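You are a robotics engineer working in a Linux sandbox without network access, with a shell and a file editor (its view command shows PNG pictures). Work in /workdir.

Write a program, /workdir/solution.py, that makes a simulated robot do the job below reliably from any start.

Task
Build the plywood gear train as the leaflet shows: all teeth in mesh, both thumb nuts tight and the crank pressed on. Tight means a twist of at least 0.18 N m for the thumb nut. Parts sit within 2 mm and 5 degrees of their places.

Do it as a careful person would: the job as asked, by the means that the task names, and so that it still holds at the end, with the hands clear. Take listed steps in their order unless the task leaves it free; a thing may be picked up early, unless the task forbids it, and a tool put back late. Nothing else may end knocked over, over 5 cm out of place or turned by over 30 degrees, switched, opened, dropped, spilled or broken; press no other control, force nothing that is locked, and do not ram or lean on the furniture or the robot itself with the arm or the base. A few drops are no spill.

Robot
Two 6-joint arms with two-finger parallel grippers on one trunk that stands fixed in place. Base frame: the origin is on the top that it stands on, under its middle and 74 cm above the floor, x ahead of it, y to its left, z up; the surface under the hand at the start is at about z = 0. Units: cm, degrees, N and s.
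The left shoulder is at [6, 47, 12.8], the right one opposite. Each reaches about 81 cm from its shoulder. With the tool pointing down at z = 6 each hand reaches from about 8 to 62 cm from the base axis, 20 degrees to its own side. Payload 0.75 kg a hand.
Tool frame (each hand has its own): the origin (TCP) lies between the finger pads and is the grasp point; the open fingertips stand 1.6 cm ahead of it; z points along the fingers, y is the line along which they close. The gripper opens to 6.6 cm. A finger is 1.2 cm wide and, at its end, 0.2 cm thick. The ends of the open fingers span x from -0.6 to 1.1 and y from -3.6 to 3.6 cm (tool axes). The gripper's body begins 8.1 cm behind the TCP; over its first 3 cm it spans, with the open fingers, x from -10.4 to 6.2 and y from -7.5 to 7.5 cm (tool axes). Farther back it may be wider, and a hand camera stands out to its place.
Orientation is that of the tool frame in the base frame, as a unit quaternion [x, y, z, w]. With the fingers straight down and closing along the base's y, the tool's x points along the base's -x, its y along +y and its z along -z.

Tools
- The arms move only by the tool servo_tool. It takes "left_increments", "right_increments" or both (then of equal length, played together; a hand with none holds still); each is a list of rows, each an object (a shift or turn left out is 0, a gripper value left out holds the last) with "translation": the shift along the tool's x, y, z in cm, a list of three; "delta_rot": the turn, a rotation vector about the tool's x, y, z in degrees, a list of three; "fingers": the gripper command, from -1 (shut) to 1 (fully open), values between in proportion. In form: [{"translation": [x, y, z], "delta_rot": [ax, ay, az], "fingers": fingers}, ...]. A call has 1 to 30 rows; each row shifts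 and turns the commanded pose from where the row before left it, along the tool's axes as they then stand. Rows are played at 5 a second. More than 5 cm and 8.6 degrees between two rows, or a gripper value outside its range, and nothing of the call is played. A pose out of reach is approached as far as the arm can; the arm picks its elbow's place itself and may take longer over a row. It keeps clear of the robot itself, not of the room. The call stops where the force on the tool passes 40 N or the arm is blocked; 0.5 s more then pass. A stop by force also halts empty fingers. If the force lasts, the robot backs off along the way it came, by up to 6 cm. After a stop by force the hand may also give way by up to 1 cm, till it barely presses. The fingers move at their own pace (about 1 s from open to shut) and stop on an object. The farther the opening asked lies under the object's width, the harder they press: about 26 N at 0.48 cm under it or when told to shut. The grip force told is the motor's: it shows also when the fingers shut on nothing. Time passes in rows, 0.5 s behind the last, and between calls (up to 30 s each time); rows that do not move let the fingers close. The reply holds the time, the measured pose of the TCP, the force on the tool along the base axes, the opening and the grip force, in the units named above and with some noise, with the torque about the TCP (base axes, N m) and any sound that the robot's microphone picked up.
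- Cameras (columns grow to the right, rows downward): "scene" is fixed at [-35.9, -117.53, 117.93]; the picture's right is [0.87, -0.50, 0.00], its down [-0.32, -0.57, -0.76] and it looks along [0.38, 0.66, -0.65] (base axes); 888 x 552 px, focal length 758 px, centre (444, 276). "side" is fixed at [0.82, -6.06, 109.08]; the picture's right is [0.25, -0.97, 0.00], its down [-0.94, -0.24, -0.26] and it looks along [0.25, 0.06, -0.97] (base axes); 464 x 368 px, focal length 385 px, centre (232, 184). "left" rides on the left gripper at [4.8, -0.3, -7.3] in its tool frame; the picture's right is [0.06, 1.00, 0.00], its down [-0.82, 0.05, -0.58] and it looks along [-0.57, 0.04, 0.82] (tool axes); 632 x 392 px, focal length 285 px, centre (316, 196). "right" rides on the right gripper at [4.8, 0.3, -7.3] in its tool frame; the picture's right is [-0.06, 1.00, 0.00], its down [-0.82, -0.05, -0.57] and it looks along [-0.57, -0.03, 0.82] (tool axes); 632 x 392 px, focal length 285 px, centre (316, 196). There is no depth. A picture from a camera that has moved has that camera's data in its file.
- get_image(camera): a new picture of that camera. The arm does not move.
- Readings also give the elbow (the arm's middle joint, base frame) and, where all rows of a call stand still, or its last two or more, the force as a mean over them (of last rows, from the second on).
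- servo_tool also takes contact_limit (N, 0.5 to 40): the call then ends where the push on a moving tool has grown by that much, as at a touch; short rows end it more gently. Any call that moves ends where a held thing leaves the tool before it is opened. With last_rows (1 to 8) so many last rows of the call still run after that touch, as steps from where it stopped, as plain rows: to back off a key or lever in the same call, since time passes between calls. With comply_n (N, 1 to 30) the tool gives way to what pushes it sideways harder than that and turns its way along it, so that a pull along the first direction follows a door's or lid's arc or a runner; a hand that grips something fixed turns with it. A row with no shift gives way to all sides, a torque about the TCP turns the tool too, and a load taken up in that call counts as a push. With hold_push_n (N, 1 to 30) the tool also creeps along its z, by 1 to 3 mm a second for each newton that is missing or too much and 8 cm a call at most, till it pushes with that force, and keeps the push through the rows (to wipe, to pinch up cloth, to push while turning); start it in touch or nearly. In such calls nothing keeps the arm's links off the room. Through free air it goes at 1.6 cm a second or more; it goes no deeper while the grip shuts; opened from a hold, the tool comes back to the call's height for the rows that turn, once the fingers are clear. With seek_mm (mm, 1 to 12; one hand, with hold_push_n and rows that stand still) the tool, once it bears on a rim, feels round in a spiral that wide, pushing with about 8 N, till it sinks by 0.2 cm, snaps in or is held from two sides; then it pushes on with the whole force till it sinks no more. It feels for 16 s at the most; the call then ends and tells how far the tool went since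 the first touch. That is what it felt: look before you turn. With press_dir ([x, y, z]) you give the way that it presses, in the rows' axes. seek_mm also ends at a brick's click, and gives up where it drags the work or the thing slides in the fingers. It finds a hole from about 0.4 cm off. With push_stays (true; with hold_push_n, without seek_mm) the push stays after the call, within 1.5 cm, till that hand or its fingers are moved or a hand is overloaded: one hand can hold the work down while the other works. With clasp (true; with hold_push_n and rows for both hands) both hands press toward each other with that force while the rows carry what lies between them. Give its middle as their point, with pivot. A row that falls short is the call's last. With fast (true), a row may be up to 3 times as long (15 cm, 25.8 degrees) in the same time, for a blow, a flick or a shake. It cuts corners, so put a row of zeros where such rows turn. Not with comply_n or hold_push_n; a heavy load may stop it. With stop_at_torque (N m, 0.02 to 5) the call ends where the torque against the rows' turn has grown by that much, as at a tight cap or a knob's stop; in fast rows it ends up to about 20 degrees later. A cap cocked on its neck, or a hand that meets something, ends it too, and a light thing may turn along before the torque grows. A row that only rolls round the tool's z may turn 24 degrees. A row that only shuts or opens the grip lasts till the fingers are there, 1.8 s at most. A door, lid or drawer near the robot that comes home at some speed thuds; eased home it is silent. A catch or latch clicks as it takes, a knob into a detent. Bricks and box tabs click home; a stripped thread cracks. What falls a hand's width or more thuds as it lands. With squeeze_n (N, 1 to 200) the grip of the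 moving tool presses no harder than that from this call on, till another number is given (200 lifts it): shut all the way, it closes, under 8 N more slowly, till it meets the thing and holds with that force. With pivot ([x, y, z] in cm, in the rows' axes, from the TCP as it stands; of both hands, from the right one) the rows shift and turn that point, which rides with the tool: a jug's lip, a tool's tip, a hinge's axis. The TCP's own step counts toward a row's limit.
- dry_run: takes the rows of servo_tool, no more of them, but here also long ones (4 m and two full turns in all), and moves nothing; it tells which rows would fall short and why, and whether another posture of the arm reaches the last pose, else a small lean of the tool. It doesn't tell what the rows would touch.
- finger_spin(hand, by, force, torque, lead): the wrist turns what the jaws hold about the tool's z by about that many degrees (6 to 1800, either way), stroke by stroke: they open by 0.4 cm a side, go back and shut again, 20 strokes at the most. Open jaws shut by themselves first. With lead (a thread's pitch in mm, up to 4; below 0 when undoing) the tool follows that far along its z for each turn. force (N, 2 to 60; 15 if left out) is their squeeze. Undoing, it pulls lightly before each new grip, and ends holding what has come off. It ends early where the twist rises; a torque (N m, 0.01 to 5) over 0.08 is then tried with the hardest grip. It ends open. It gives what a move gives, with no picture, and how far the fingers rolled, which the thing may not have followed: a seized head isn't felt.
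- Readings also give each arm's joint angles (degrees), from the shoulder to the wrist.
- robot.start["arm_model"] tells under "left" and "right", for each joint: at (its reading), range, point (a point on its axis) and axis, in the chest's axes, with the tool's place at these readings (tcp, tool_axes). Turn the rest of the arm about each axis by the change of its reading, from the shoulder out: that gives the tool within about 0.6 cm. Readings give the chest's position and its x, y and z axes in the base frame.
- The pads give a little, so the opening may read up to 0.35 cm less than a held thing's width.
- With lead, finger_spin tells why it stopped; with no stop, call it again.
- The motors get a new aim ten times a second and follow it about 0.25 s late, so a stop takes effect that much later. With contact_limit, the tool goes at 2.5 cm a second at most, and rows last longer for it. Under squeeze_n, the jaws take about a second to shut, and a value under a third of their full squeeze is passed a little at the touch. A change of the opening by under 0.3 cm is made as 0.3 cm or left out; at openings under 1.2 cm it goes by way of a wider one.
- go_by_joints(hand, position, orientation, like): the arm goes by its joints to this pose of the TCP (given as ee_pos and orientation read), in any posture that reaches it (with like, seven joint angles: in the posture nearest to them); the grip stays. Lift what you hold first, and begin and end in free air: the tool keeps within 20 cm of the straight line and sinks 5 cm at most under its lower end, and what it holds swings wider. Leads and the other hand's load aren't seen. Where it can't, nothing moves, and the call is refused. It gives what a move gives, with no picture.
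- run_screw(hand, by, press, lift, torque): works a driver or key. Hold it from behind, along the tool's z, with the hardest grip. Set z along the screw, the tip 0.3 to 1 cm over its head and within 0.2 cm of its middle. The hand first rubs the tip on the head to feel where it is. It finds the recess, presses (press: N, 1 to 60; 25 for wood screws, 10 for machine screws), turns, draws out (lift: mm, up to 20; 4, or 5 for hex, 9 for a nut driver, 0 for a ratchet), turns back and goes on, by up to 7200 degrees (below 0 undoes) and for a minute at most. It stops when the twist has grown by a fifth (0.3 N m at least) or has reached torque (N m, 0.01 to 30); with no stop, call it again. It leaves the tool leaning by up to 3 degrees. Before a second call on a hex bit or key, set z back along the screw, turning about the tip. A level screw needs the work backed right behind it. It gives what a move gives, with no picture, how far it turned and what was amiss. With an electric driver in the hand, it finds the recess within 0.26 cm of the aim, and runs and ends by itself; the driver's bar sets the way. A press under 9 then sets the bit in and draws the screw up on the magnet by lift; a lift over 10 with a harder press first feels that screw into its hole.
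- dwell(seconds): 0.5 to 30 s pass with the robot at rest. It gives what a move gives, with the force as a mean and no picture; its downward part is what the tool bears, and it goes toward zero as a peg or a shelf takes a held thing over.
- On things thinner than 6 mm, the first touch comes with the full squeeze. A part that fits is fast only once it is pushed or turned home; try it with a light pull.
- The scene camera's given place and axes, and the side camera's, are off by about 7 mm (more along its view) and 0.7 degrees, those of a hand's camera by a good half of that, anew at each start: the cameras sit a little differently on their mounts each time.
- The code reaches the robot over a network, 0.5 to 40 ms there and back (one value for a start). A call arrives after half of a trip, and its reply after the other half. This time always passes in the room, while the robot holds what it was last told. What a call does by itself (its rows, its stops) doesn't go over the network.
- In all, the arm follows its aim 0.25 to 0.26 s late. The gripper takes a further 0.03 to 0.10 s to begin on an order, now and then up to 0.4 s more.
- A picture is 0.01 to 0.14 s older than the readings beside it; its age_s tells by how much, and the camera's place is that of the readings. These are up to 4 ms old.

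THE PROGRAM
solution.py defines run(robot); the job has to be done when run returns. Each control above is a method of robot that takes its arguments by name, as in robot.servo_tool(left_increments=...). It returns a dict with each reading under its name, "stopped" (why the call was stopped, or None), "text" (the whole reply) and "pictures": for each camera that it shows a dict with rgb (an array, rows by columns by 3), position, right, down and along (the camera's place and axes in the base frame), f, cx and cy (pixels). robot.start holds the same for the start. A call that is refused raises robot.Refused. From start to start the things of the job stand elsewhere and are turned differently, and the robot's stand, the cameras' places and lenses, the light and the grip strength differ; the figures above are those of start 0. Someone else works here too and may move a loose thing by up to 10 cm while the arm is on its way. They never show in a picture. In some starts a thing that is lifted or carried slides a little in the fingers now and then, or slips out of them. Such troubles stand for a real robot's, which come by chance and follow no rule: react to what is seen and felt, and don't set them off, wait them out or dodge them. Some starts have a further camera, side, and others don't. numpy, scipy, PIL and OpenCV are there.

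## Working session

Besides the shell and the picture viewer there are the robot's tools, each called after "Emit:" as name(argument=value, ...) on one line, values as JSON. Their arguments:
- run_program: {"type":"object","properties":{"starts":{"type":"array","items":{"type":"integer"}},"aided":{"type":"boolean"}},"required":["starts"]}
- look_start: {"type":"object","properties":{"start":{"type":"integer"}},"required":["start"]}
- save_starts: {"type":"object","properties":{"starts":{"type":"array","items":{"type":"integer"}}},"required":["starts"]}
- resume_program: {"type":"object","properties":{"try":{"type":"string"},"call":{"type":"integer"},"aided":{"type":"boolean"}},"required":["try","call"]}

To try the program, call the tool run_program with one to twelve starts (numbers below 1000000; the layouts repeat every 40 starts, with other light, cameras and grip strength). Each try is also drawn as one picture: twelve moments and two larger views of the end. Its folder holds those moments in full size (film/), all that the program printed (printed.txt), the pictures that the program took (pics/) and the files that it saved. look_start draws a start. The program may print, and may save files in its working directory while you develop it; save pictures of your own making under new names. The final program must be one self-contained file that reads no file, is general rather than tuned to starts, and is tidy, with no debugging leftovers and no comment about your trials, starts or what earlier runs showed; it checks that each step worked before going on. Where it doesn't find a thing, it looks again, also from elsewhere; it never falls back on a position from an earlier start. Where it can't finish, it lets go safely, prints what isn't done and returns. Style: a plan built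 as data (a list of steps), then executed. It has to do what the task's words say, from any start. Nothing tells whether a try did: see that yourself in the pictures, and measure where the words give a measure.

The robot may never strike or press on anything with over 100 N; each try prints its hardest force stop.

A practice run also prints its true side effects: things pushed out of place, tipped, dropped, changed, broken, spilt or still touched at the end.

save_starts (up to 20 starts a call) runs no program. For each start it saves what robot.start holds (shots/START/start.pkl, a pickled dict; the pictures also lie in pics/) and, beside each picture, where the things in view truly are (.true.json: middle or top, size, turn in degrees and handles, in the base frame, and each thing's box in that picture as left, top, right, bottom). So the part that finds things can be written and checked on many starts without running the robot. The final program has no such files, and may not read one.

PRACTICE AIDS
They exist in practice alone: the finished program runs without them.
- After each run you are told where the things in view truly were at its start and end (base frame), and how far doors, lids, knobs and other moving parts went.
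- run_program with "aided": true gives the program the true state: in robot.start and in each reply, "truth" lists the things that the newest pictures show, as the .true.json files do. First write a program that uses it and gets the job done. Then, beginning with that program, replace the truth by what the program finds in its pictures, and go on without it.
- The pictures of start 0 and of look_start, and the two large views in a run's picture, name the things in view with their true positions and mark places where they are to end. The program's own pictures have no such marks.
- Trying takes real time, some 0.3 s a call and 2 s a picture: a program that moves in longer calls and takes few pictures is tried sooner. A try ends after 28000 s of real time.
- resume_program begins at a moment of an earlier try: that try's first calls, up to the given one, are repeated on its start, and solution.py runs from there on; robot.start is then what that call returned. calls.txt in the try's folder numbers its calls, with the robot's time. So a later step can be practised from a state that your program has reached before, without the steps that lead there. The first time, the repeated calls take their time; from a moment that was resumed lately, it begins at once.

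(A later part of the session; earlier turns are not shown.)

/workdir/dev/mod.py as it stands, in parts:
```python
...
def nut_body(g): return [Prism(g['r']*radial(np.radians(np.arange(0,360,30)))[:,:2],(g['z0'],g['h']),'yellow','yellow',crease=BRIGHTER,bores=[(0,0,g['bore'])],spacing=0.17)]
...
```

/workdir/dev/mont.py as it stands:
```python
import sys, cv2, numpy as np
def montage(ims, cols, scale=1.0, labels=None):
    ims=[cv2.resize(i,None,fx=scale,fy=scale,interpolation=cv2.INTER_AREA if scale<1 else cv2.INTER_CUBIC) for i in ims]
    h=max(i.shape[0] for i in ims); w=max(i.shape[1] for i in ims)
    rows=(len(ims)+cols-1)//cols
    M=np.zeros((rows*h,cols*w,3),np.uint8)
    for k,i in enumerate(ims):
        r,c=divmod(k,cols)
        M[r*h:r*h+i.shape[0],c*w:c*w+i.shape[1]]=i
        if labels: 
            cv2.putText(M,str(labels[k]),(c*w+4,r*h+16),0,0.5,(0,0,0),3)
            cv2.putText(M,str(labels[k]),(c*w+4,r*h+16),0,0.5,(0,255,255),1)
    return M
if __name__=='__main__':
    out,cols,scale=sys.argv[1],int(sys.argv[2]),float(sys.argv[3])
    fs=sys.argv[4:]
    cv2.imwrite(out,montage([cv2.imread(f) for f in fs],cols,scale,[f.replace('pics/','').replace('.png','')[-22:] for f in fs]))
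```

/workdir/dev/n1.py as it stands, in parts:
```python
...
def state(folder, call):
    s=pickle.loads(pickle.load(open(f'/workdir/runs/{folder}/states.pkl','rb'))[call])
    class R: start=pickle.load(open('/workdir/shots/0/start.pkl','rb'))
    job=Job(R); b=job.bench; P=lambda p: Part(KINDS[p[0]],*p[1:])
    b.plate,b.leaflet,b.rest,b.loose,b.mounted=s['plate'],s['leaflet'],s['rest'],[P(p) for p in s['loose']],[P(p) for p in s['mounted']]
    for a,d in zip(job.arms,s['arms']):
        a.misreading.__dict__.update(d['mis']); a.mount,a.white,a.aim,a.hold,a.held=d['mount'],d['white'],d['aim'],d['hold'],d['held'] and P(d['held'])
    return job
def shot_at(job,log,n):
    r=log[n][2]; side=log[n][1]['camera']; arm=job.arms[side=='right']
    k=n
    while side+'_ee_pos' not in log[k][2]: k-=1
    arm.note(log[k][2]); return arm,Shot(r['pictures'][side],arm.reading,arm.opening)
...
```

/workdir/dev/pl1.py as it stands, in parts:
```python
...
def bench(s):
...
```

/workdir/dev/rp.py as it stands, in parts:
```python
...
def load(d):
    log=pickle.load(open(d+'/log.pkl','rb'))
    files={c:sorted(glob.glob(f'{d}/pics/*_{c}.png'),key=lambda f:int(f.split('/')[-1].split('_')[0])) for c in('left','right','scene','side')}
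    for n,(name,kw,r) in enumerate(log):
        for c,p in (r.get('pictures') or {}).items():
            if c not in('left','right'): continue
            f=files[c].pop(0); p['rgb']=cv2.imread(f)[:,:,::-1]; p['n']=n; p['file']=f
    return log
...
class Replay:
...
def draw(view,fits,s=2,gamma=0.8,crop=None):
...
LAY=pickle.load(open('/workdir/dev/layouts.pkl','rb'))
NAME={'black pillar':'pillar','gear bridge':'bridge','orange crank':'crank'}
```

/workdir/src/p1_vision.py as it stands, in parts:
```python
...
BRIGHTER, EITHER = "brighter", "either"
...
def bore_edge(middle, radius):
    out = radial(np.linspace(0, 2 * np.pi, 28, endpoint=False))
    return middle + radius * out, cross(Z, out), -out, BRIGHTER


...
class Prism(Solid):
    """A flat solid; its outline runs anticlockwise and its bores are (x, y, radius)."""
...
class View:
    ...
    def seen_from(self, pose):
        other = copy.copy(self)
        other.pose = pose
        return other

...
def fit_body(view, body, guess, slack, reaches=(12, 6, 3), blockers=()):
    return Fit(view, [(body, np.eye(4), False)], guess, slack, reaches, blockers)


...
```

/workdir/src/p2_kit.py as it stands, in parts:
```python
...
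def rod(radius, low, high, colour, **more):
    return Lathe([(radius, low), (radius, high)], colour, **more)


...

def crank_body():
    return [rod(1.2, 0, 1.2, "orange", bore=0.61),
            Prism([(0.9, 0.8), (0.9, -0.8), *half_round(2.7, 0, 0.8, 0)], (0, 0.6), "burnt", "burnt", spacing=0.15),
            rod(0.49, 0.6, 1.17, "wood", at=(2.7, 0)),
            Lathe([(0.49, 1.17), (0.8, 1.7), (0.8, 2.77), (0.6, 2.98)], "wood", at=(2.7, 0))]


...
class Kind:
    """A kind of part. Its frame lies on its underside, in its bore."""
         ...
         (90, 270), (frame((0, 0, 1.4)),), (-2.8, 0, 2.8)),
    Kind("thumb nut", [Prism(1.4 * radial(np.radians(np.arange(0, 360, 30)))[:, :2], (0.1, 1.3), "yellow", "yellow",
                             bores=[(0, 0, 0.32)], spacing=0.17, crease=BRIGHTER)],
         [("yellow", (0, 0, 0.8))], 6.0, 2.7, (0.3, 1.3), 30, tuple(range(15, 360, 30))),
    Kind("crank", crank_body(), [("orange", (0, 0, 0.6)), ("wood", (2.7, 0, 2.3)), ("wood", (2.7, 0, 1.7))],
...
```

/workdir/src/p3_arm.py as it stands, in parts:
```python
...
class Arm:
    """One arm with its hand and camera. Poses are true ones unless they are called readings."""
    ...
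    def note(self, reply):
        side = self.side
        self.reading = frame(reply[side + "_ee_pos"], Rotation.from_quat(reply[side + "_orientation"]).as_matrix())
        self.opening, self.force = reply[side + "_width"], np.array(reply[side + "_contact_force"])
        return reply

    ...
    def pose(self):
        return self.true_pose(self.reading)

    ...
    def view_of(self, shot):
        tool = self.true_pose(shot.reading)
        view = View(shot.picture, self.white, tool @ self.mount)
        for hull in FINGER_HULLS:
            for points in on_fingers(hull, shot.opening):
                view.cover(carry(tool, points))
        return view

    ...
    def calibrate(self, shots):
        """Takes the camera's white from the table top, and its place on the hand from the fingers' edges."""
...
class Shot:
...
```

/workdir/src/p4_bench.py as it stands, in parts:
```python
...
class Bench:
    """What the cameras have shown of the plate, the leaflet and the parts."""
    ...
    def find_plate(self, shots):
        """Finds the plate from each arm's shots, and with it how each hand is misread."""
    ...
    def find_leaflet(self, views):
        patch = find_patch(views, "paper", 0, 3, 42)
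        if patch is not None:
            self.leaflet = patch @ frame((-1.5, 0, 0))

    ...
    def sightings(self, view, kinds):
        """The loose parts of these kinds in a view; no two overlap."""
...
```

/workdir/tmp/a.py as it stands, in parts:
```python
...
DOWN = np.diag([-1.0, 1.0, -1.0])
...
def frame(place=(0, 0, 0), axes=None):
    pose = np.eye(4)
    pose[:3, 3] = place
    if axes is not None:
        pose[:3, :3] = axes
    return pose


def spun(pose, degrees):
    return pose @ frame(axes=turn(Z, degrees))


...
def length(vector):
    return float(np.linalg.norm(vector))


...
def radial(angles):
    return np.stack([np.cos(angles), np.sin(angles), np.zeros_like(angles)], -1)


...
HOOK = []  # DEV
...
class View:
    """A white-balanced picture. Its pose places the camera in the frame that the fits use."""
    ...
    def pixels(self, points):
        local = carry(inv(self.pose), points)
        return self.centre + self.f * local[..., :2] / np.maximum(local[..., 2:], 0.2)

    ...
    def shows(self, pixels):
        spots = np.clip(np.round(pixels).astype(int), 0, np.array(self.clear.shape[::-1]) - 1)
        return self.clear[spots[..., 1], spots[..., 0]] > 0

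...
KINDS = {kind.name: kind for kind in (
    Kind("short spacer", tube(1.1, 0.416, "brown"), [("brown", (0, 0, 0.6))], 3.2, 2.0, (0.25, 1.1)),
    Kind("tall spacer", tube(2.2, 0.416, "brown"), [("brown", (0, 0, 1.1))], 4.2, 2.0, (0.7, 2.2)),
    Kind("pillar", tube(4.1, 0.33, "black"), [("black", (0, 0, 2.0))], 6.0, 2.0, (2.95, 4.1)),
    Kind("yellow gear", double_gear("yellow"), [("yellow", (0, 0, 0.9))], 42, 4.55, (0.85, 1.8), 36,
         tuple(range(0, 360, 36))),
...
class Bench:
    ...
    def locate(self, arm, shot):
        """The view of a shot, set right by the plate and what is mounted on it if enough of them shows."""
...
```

View /workdir/tmp/m.png

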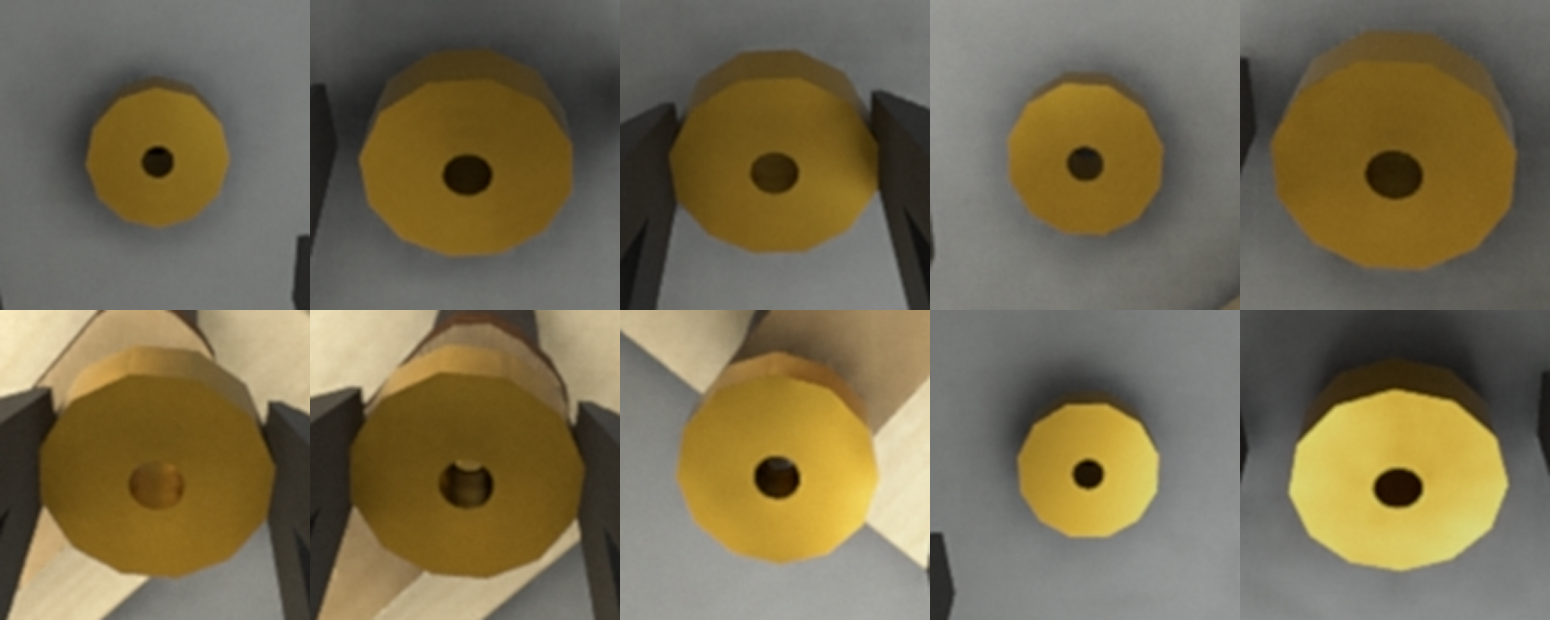

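```bash
cd /workdir/dev; cat > n2.py <<'E'
from n1 import *
import p1_vision as V
job=state('013_start18',169); log=load('/workdir/runs/013_start18')
def body(lo,r=1.4): return [Prism(r*radial(np.radians(np.arange(0,360,30)))[:,:2],(lo,1.3),'yellow',EITHER,bores=[(0,0,0.32)],spacing=0.17,crease=EITHER)]
ob=V.bore_edge
V.bore_edge=lambda m,r: (*ob(m,r)[:3],EITHER)
cases=[]
for n,p in ((145,(45.65,-27.93,0)),(160,(20.21,.04,0)),(203,(48.5,-40.4,0)),(190,(35,1.2,7.0))):
    arm,shot=shot_at(job,log,n); held=arm.held; arm.held=None; v=job.bench.locate(arm,shot)[0] if n in(160,190) else arm.view_of(shot); arm.held=held
    cases.append((n,v,frame(p),[.4,.4,.4,.3,.3,6]))
arm=job.arms[0]
for n in (168,170,179):
    arm,shot=shot_at(job,log,n); cases.append((n,arm.view_of(shot).seen_from(arm.mount),frame((0,0,1.92),DOWN),[.3,.08,.4,1,1,6]))
for lo in (0,.2,.3,.4,.5):
  out=[]
  for n,v,g,sl in cases:
    f=max((fit_body(v,body(lo),spun(g,s),sl,(14,7,4,3)) for s in range(0,30,5)),key=lambda f:f.count)
    f=fit_body(v,body(lo),f.pose,sl,(4,3))
    out.append(f'{n}: {f.support:.2f} {f.pose[0,3]:.2f} {f.pose[2,3]:.2f}')
  print(lo,' | '.join(out))
E
python n2.py
```

```text
0 145: 0.89 45.65 0.03 | 160: 0.86 20.19 -0.01 | 203: 0.83 48.48 0.09 | 190: 0.85 35.01 7.02 | 168: 0.81 0.01 2.03 | 170: 0.79 -0.02 2.05 | 179: 0.84 0.08 1.94
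0.2 145: 0.85 45.65 0.01 | 160: 0.86 20.20 -0.02 | 203: 0.78 48.49 0.10 | 190: 0.94 35.00 6.99 | 168: 0.90 -0.07 2.10 | 170: 0.88 -0.06 2.09 | 179: 0.76 0.06 1.96
0.3 145: 0.95 45.66 -0.01 | 160: 0.98 20.21 -0.04 | 203: 0.82 48.46 0.07 | 190: 0.97 35.01 7.00 | 168: 0.93 -0.03 2.06 | 170: 0.90 -0.02 2.05 | 179: 0.87 -0.01 2.03
0.4 145: 0.99 45.65 0.01 | 160: 1.00 20.20 -0.02 | 203: 0.92 48.47 0.07 | 190: 0.98 35.02 7.03 | 168: 0.95 0.03 2.00 | 170: 0.94 0.03 2.00 | 179: 0.88 0.03 1.99
0.5 145: 0.98 45.63 0.05 | 160: 1.00 20.18 0.01 | 203: 0.92 48.50 0.11 | 190: 0.97 35.03 7.05 | 168: 0.95 0.09 1.94 | 170: 0.94 0.09 1.94 | 179: 0.89 0.08 1.93
```

```bash
cd /workdir; python - <<'E'
p='/workdir/src/p2_kit.py'; t=open(p).read()
t=t.replace('''    Kind("thumb nut", [Prism(1.4 * radial(np.radians(np.arange(0, 360, 30)))[:, :2], (0.1, 1.3), "yellow", "yellow",
                             bores=[(0, 0, 0.32)], spacing=0.17, crease=BRIGHTER)],
         [("yellow", (0, 0, 0.8))], 6.0, 2.7, (0.3, 1.3), 30, tuple(range(15, 360, 30))),''','''    Kind("thumb nut", nut_body(), [("yellow", (0, 0, 1.0))], 6.0, 2.75, (0.3, 1.3), 30, tuple(range(15, 360, 30))),''')
t=t.replace('''def crank_body():''','''def nut_body():
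    corners = 1.4 * radial(np.radians(np.arange(0, 360, 30)))[:, :2]
    return [Prism(corners, (0.4, 1.3), "yellow", EITHER, bores=[(0, 0, 0.32)], spacing=0.17, crease=EITHER),
            rod(0.6, 0, 0.4, None)]


def crank_body():''')
open(p,'w').write(t)
p='/workdir/src/p1_vision.py'; t=open(p).read()
t=t.replace("-out, BRIGHTER","-out, EITHER")
open(p,'w').write(t)
E
cat dev/s1.py; grep -h "search\|survey" runs/012*/dbg.txt runs/013*/dbg.txt runs/008*/dbg.txt | cut -c1-600
```

```text
from rp import *
from p4_bench import *
import time
ims=[]
for s in map(int,sys.argv[1:]):
    R=Replay(glob.glob(f'/workdir/runs/00[78]_start{s}')[0]); t=time.time()
    arms={h:Arm(R,h) for h in('left','right')}; shots=[]
    for h,a in arms.items(): shots.append((a,Shot(R.start['pictures'][h],a.reading,a.opening)))
    for name,kw,r in R.log[1:]:
        if name=='get_image':
            a=arms[kw['camera']]; shots.append((a,Shot(r['pictures'][a.side],a.reading,a.opening)))
        else: [a.note(r) for a in arms.values()]
    first=[shots[i] for i in (8,7,6,2,5,15,14,13,9,12)]
    for a in arms.values():
        m=a.mount; a.calibrate([x for b,x in first if b is a])
    B=Bench(); B.find_plate({a:[x for b,x in first if b is a] for a in arms.values()})
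    print(s,'plate',B.plate[:2,3],round(heading(B.plate[:,0]),1),[(len(a.misreading.samples),a.misreading.at(a.reading)*[1,1,1,57,57,57]) for a in arms.values()],round(time.time()-t,1))
    V=[B.locate(a,x)[0] for a,x in first]
    B.find_leaflet(V); L=[t for t in LAY[s]['things'] if t['name']=='leaflet']
    if L: print('   leaflet',B.leaflet[:2,3]+9.65*B.leaflet[:2,0]-L[0]['centre'][:2],round(heading(B.leaflet[:,0])-90-L[0]['yaw']))
    truth=[(NAME.get(t['name'],t['name']),np.array(t['centre'])) for t in LAY[s]['things']]
    def hook(tag,v,f,k):
        if tag!='sight': return
        c=carry(f.pose,[1.15,0,1.5] if k.name=='crank' else [0,0,0]); d=min(length((p-c)[:2]) for n,p in truth if n==k.name)
        if (d>1.5 and f.support>.45) or (d<1.5 and f.support<.55):
            ims.append((cv2.resize(draw(v,[f],2,crop=(*v.pixels(f.pose[:3,3]),90,90)),(180,180)),f'{s}{k.name[:7]} {d:.0f} {f.support:.2f} {f.count}'))
    HOOK[:]=[hook]
    for v in V: B.register(v)
    print('   missing',[k.name for k in B.missing()],round(time.time()-t,1))
    out=[]
    for p in B.loose:
        c=carry(p.pose,[1.15,0,1.5] if p.kind.name=='crank' else [0,0,0]); d=min(length((q-c)[:2]) for n,q in truth if n==p.kind.name)
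        out.append(f'{p.kind.name[:5]} {d:.1f}/{p.trust:.2f}'+('!!' if d>1.5 else ''))
    print('   ',' '.join(out))
if ims: cv2.imwrite('/workdir/tmp/m.png',montage([i for i,_ in ims[:60]],10,1,[l for _,l in ims]))
[22 33s] survey [30.07  9.77] [('short spacer', [12.8, 5.4, -0.2], 0.48), ('tall spacer', [42.7, 31.9, -0.1], 0.43), ('pillar', [30.1, -33.7, -0.3], 0.51), ('pillar', [18.8, -3.0, -0.2], 0.5), ('yellow gear', [7.4, 14.9, -0.2], 0.37), ('green gear', [37.3, 41.8, -0.2], 0.34), ('red gear', [1.5, -29.7, -0.2], 0.22), ('blue gear', [36.2, 31.9, -0.1], 0.26), ('bridge', [45.6, 7.3, 1.4], 0.15), ('thumb nut', [29.2, -18.5, -0.2], 0.54), ('thumb nut', [43.0, -8.3, -0.1], 0.47), ('crank', [18.6, -25.0, 1.1], 0.3)]
[22 33s] search ['crank']
[24 53s] search ['crank']
[26 56s] search ['crank']
[28 58s] search ['crank']
[30 61s] search ['crank']
[32 65s] search ['crank']
[34 69s] search ['crank']
[36 73s] search ['crank']
[39 77s] search ['crank']
[41 80s] search ['crank']
[43 82s] search ['crank']
[45 85s] search ['crank']
[47 89s] search ['crank']
[49 93s] search ['crank']
[51 97s] survey [30.    9.82] [('short spacer', [12.9, 1.1, -0.1], 0.43), ('tall spacer', [39.4, 20.1, -0.0], 0.23), ('pillar', [18.7, -31.7, -0.2], 0.59), ('pillar', [16.3, 6.1, -0.2], 0.55), ('yellow gear', [9.5, 16.8, -0.2], 0.36), ('green gear', [27.6, 44.2, -0.2], 0.38), ('red gear', [34.8, -20.2, -0.0], 0.29), ('blue gear', [28.8, 29.9, -0.1], 0.32), ('bridge', [40.9, -0.5, 1.5], 0.38), ('thumb nut', [22.3, -11.8, 0.1], 0.67), ('thumb nut', [3.8, -31.4, -0.2], 0.28)]
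[22 31s] search ['pillar', 'crank']
[24 48s] search ['pillar', 'crank']
[26 51s] search ['pillar', 'crank']
[28 53s] search ['pillar', 'crank']
[30 55s] search ['pillar', 'crank']
[32 60s] search ['pillar', 'crank']
[34 62s] search ['pillar', 'crank']
[36 66s] search ['pillar', 'crank']
[39 70s] search ['pillar', 'crank']
[41 73s] search ['pillar', 'crank']
[43 76s] search ['pillar', 'crank']
[45 78s] search ['pillar', 'crank']
[47 84s] search ['pillar', 'crank']
[49 86s] search ['pillar', 'crank']
[51 90s] survey [ 35.09 -10.56] [('short spacer', [12.7, -6.2, -0.2], 0.54), ('tall spacer', [21.9, -6.9, -0.1], 0.49), ('pillar', [28.1, -57.1, -0.3], 0.45), ('pillar', [41.5, -47.4, -0.4], 0.45), ('yellow gear', [50.7, 30.1, -0.0], 0.4), ('green gear', [39.9, 17.2, -0.1], 0.34), ('red gear', [22.3, -32.4, -0.2], 0.41), ('blue gear', [22.8, 17.0, -0.1], 0.14), ('bridge', [46.9, -11.3, 1.4], 0.5), ('thumb nut', [40.7, -37.3, -0.2], 0.54), ('thumb nut', [45.9, -27.9, -0.2], 0.41)]
[197 412s] search ['crank']
[22 30s] survey [34.96 -5.42] [('short spacer', [28.3, 14.2, -0.1], 0.48), ('tall spacer', [28.4, 27.6, -0.0], 0.46), ('pillar', [21.3, -11.6, -0.1], 0.51), ('pillar', [16.8, -8.3, -0.1], 0.46), ('yellow gear', [16.9, 5.1, -0.1], 0.23), ('green gear', [38.7, 24.0, -0.2], 0.37), ('red gear', [4.9, -28.7, -0.1], 0.46), ('blue gear', [23.8, 40.1, 0.0], 0.3), ('bridge', [48.7, 4.7, 1.4], 0.15), ('thumb nut', [35.2, -27.7, -0.2], 0.53), ('thumb nut', [54.8, -24.2, -0.2], 0.37), ('crank', [47.1, -29.6, 1.1], 0.39)]
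[22 31s] search ['thumb nut']
[24 53s] search ['thumb nut']
[26 55s] search ['thumb nut']
[28 58s] search ['thumb nut']
[30 60s] search ['thumb nut']
[32 65s] search ['thumb nut']
[34 68s] search ['thumb nut']
[36 72s] search ['thumb nut']
[39 76s] search ['thumb nut']
[41 79s] search ['thumb nut']
[43 81s] search ['thumb nut']
[45 84s] survey [35.16  4.7 ] [('short spacer', [21.1, 10.9, -0.2], 0.55), ('tall spacer', [31.9, 36.0, -0.1], 0.41), ('pillar', [35.3, -38.3, -0.3], 0.53), ('pillar', [41.8, -38.3, -0.2], 0.47), ('yellow gear', [45.7, 50.0, -0.1], 0.34), ('green gear', [20.5, 33.8, -0.3], 0.4), ('red gear', [28.7, -24.7, 0.0], 0.36), ('blue gear', [38.9, 33.1, -0.1], 0.31), ('bridge', [47.3, 11.9, 1.4], 0.38), ('thumb nut', [37.5, -22.3, -0.2], 0.47), ('thumb nut', [19.1, -42.1, -0.1], 0.39), ('crank', [45.4, -8.1, 1.2], 0.35)]
```

```bash
cd /workdir/dev; sed -i "s/00\[78\]_start/007_start/" s1.py; python s1.py 0 1 2 3 4 5 6 7 8 9 10 11 | grep -v "plate\|leaflet" | cut -c1-230
```

```text
   missing [] 18.2
    short 0.2/0.49 tall  0.2/0.31 pilla 0.2/0.61 pilla 0.2/0.45 yello 0.3/0.15 green 0.2/0.14 red g 0.3/0.43 blue  0.1/0.41 bridg 0.3/0.44 thumb 0.3/0.56 thumb 0.1/0.52 crank 0.1/0.35
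   missing ['yellow gear'] 18.6
    short 0.6/0.34 tall  0.5/0.36 pilla 0.2/0.59 pilla 0.4/0.56 green 0.4/0.26 red g 0.3/0.25 blue  0.4/0.36 bridg 0.2/0.50 thumb 0.2/0.53 thumb 0.5/0.52 crank 0.4/0.44
   missing ['yellow gear', 'red gear'] 16.7
    short 0.4/0.33 tall  0.5/0.46 pilla 0.8/0.53 pilla 0.6/0.51 green 0.5/0.45 blue  0.5/0.26 bridg 0.6/0.48 thumb 0.6/0.53 thumb 0.6/0.52 crank 0.4/0.58
   missing ['thumb nut'] 19.4
    short 0.3/0.54 tall  0.0/0.28 pilla 0.5/0.59 pilla 0.8/0.36 yello 0.2/0.30 green 0.2/0.28 red g 0.5/0.41 blue  0.2/0.11 bridg 0.4/0.48 thumb 0.4/0.54 crank 0.3/0.39
   missing ['crank'] 18.4
    short 0.8/0.49 tall  0.5/0.39 pilla 0.5/0.52 pilla 0.5/0.45 yello 0.6/0.26 green 0.6/0.45 red g 0.2/0.46 blue  0.5/0.40 bridg 0.2/0.53 thumb 0.6/0.58 thumb 0.5/0.53
   missing ['crank'] 18.7
    short 0.1/0.57 tall  1.4/0.41 pilla 0.9/0.56 pilla 1.1/0.55 yello 1.1/0.37 green 1.2/0.26 red g 0.9/0.29 blue  0.3/0.46 bridg 0.4/0.54 thumb 0.9/0.52 thumb 0.8/0.46
   missing ['yellow gear'] 19.3
    short 0.4/0.40 tall  0.5/0.32 pilla 0.4/0.58 pilla 0.2/0.57 green 0.3/0.32 red g 0.5/0.26 blue  0.4/0.40 bridg 0.4/0.49 thumb 0.4/0.47 thumb 0.3/0.42 crank 0.7/0.50
   missing ['thumb nut'] 16.5
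    short 0.9/0.28 tall  1.0/0.46 pilla 0.7/0.55 pilla 1.8/0.48!! yello 0.8/0.44 green 0.9/0.36 red g 0.8/0.37 blue  0.7/0.31 bridg 0.7/0.53 thumb 1.7/0.52!! crank 1.7/0.45!!
   missing ['green gear', 'crank'] 17.2
    short 0.7/0.52 tall  0.5/0.38 pilla 0.6/0.56 pilla 0.6/0.41 yello 0.5/0.38 red g 0.6/0.19 blue  0.4/0.27 bridg 0.4/0.27 thumb 0.7/0.64 thumb 0.5/0.63
   missing [] 15.5
    short 0.1/0.49 tall  0.3/0.50 pilla 0.2/0.57 pilla 0.5/0.46 yello 0.1/0.11 green 0.4/0.07 red g 0.4/0.27 blue  0.2/0.35 bridg 0.2/0.17 thumb 0.3/0.65 thumb 0.3/0.49 crank 0.4/0.44
   missing ['crank'] 15.0
    short 0.5/0.50 tall  0.4/0.49 pilla 0.5/0.49 pilla 0.4/0.48 yello 0.3/0.37 green 0.2/0.41 red g 0.3/0.26 blue  0.5/0.56 bridg 0.4/0.50 thumb 0.5/0.48 thumb 0.4/0.48
   missing ['red gear', 'blue gear'] 15.2
    short 0.1/0.49 tall  0.1/0.46 pilla 0.4/0.58 pilla 0.3/0.56 yello 0.2/0.36 green 0.1/0.33 bridg 0.0/0.13 thumb 0.4/0.59 thumb 0.3/0.54 crank 0.3/0.45
```

View /workdir/tmp/m.png

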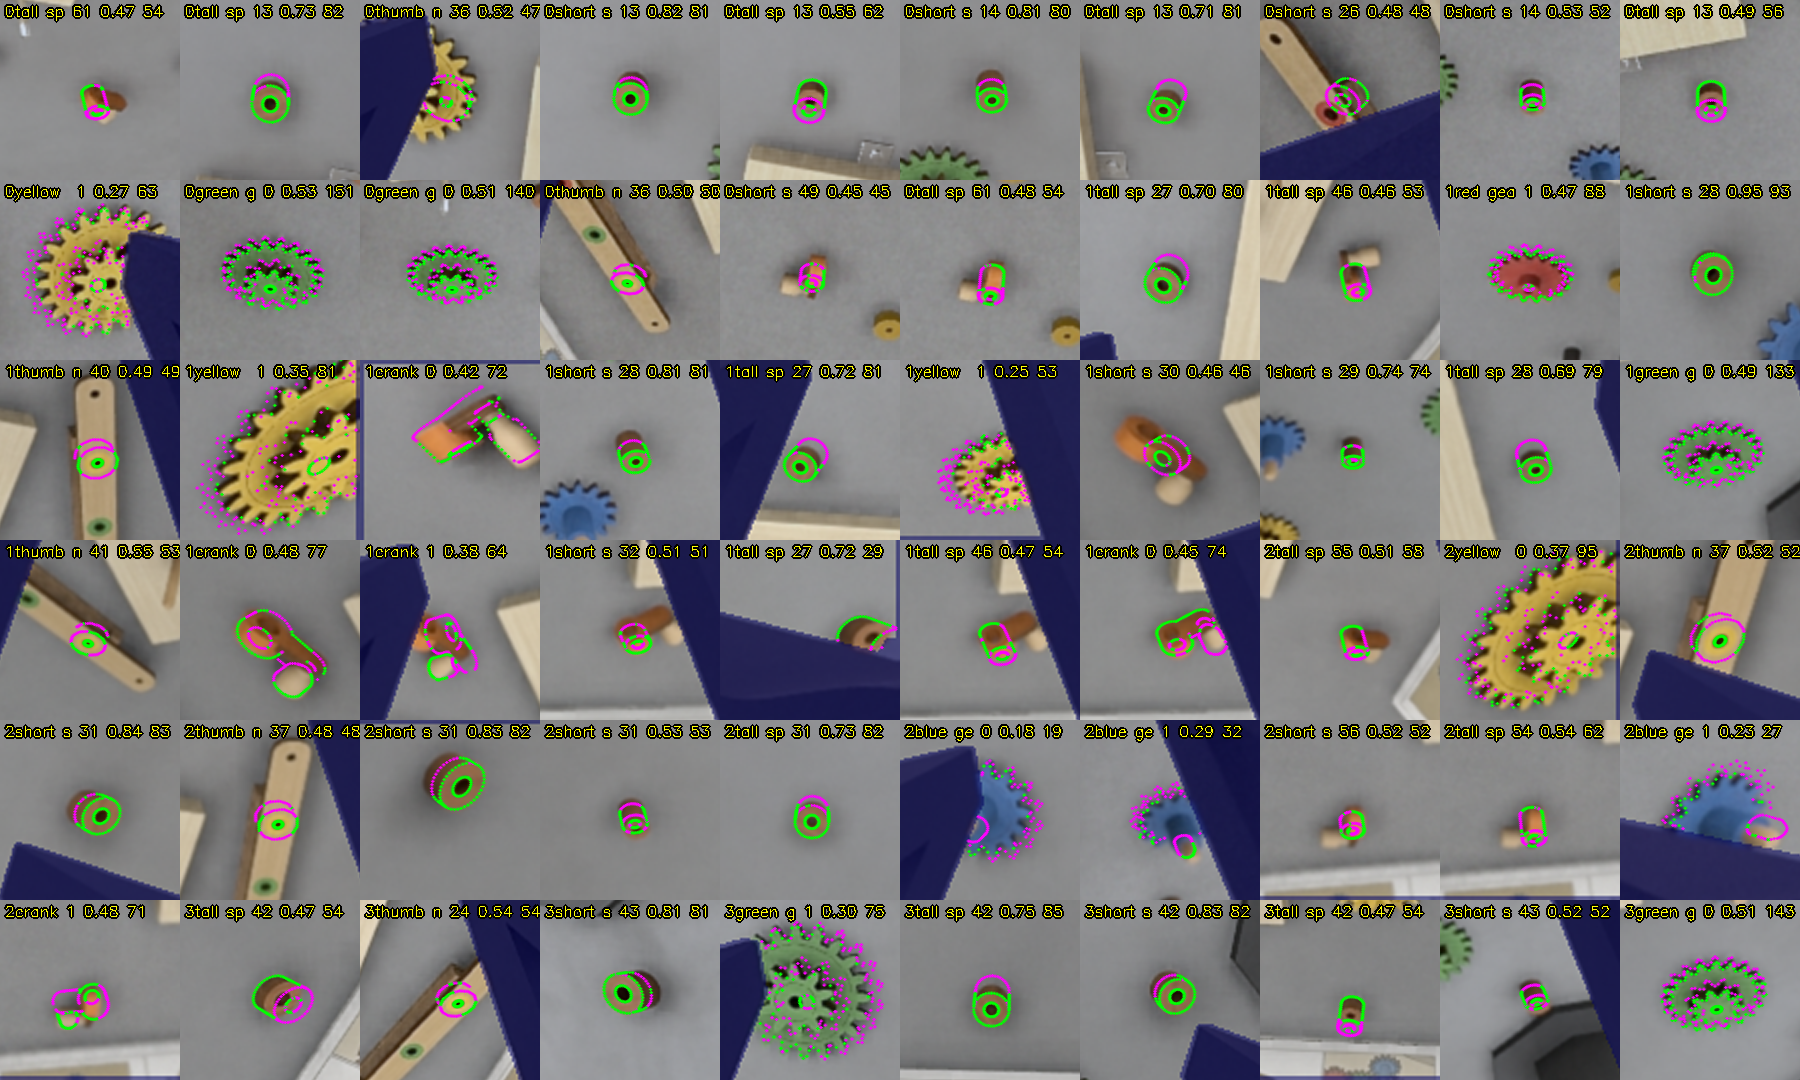

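```bash
cd /workdir/dev; cat > sv.py <<'E'
"""cached survey views: SV[start]=(bench, views, truth)"""
from rp import *
from p4_bench import *
import os
def survey(s):
    f=f'/workdir/tmp/sv{s}.pkl'
    d=glob.glob(f'/workdir/runs/007_start{s}') or sorted(glob.glob(f'/workdir/runs/0*_start{s}'))
    R=Replay(d[0]); arms={h:Arm(R,h) for h in('left','right')}; shots=[]
    for h,a in arms.items(): shots.append((a,Shot(R.start['pictures'][h],a.reading,a.opening)))
    for name,kw,r in R.log[1:]:
        if name=='get_image':
            a=arms[kw['camera']]; shots.append((a,Shot(r['pictures'][a.side],a.reading,a.opening)))
        else: [a.note(r) for a in arms.values()]
    first=[shots[i] for i in (8,7,6,2,5,15,14,13,9,12)] if '007' in d[0] else shots[2:12]
    B=Bench()
    if not os.path.exists(f):
        for a in arms.values(): a.calibrate([x for b,x in first if b is a])
        B.find_plate({a:[x for b,x in first if b is a] for a in arms.values()})
        V=[B.locate(a,x)[0] for a,x in first]; B.find_leaflet(V)
        pickle.dump((B.plate,B.leaflet,[(a.white,v.pose,v.clear) for (a,x),v in zip(first,V)]),open(f,'wb'))
    B.plate,B.leaflet,vs=pickle.load(open(f,'rb')); V=[]
    for (a,x),(w,p,c) in zip(first,vs): v=View(x.picture,w,p); v.clear=c; V.append(v)
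    truth=[(NAME.get(t['name'],t['name']),np.array(t['centre'])) for t in LAY[s%40]['things']]
    return B,V,truth
STARTS=list(range(12))+[15,18]
E
cat > k1.py <<'E'
from sv import *
ims=[];k=KINDS['crank']
for s in map(int,sys.argv[1:]):
    B,V,truth=survey(s); c=[p for n,p in truth if n=='crank'][0]
    for v in V:
        px=v.pixels(c)
        if not v.shows(px): continue
        fs=[]
        HOOK[:]=[lambda t,v,f,k: fs.append(f)]
        B.sightings(v,[k]); fs=[f for f in fs if length(f.pose[:3,3]-c)<4]
        f=max(fs,key=lambda f:f.support) if fs else None
        ims.append((cv2.resize(draw(v,[f] if f else [],3,crop=(*px,80,80)),(200,200)),f'{s} d{length(c-v.eye):.0f} '+(f'{f.support:.2f} {f.count}' if f else '-')))
cv2.imwrite('/workdir/tmp/m.png',montage([i for i,_ in ims[:32]],8,1,[l for _,l in ims]))
E
python k1.py 4 5 8 10 18 1 15
```

```text
(no output)
```

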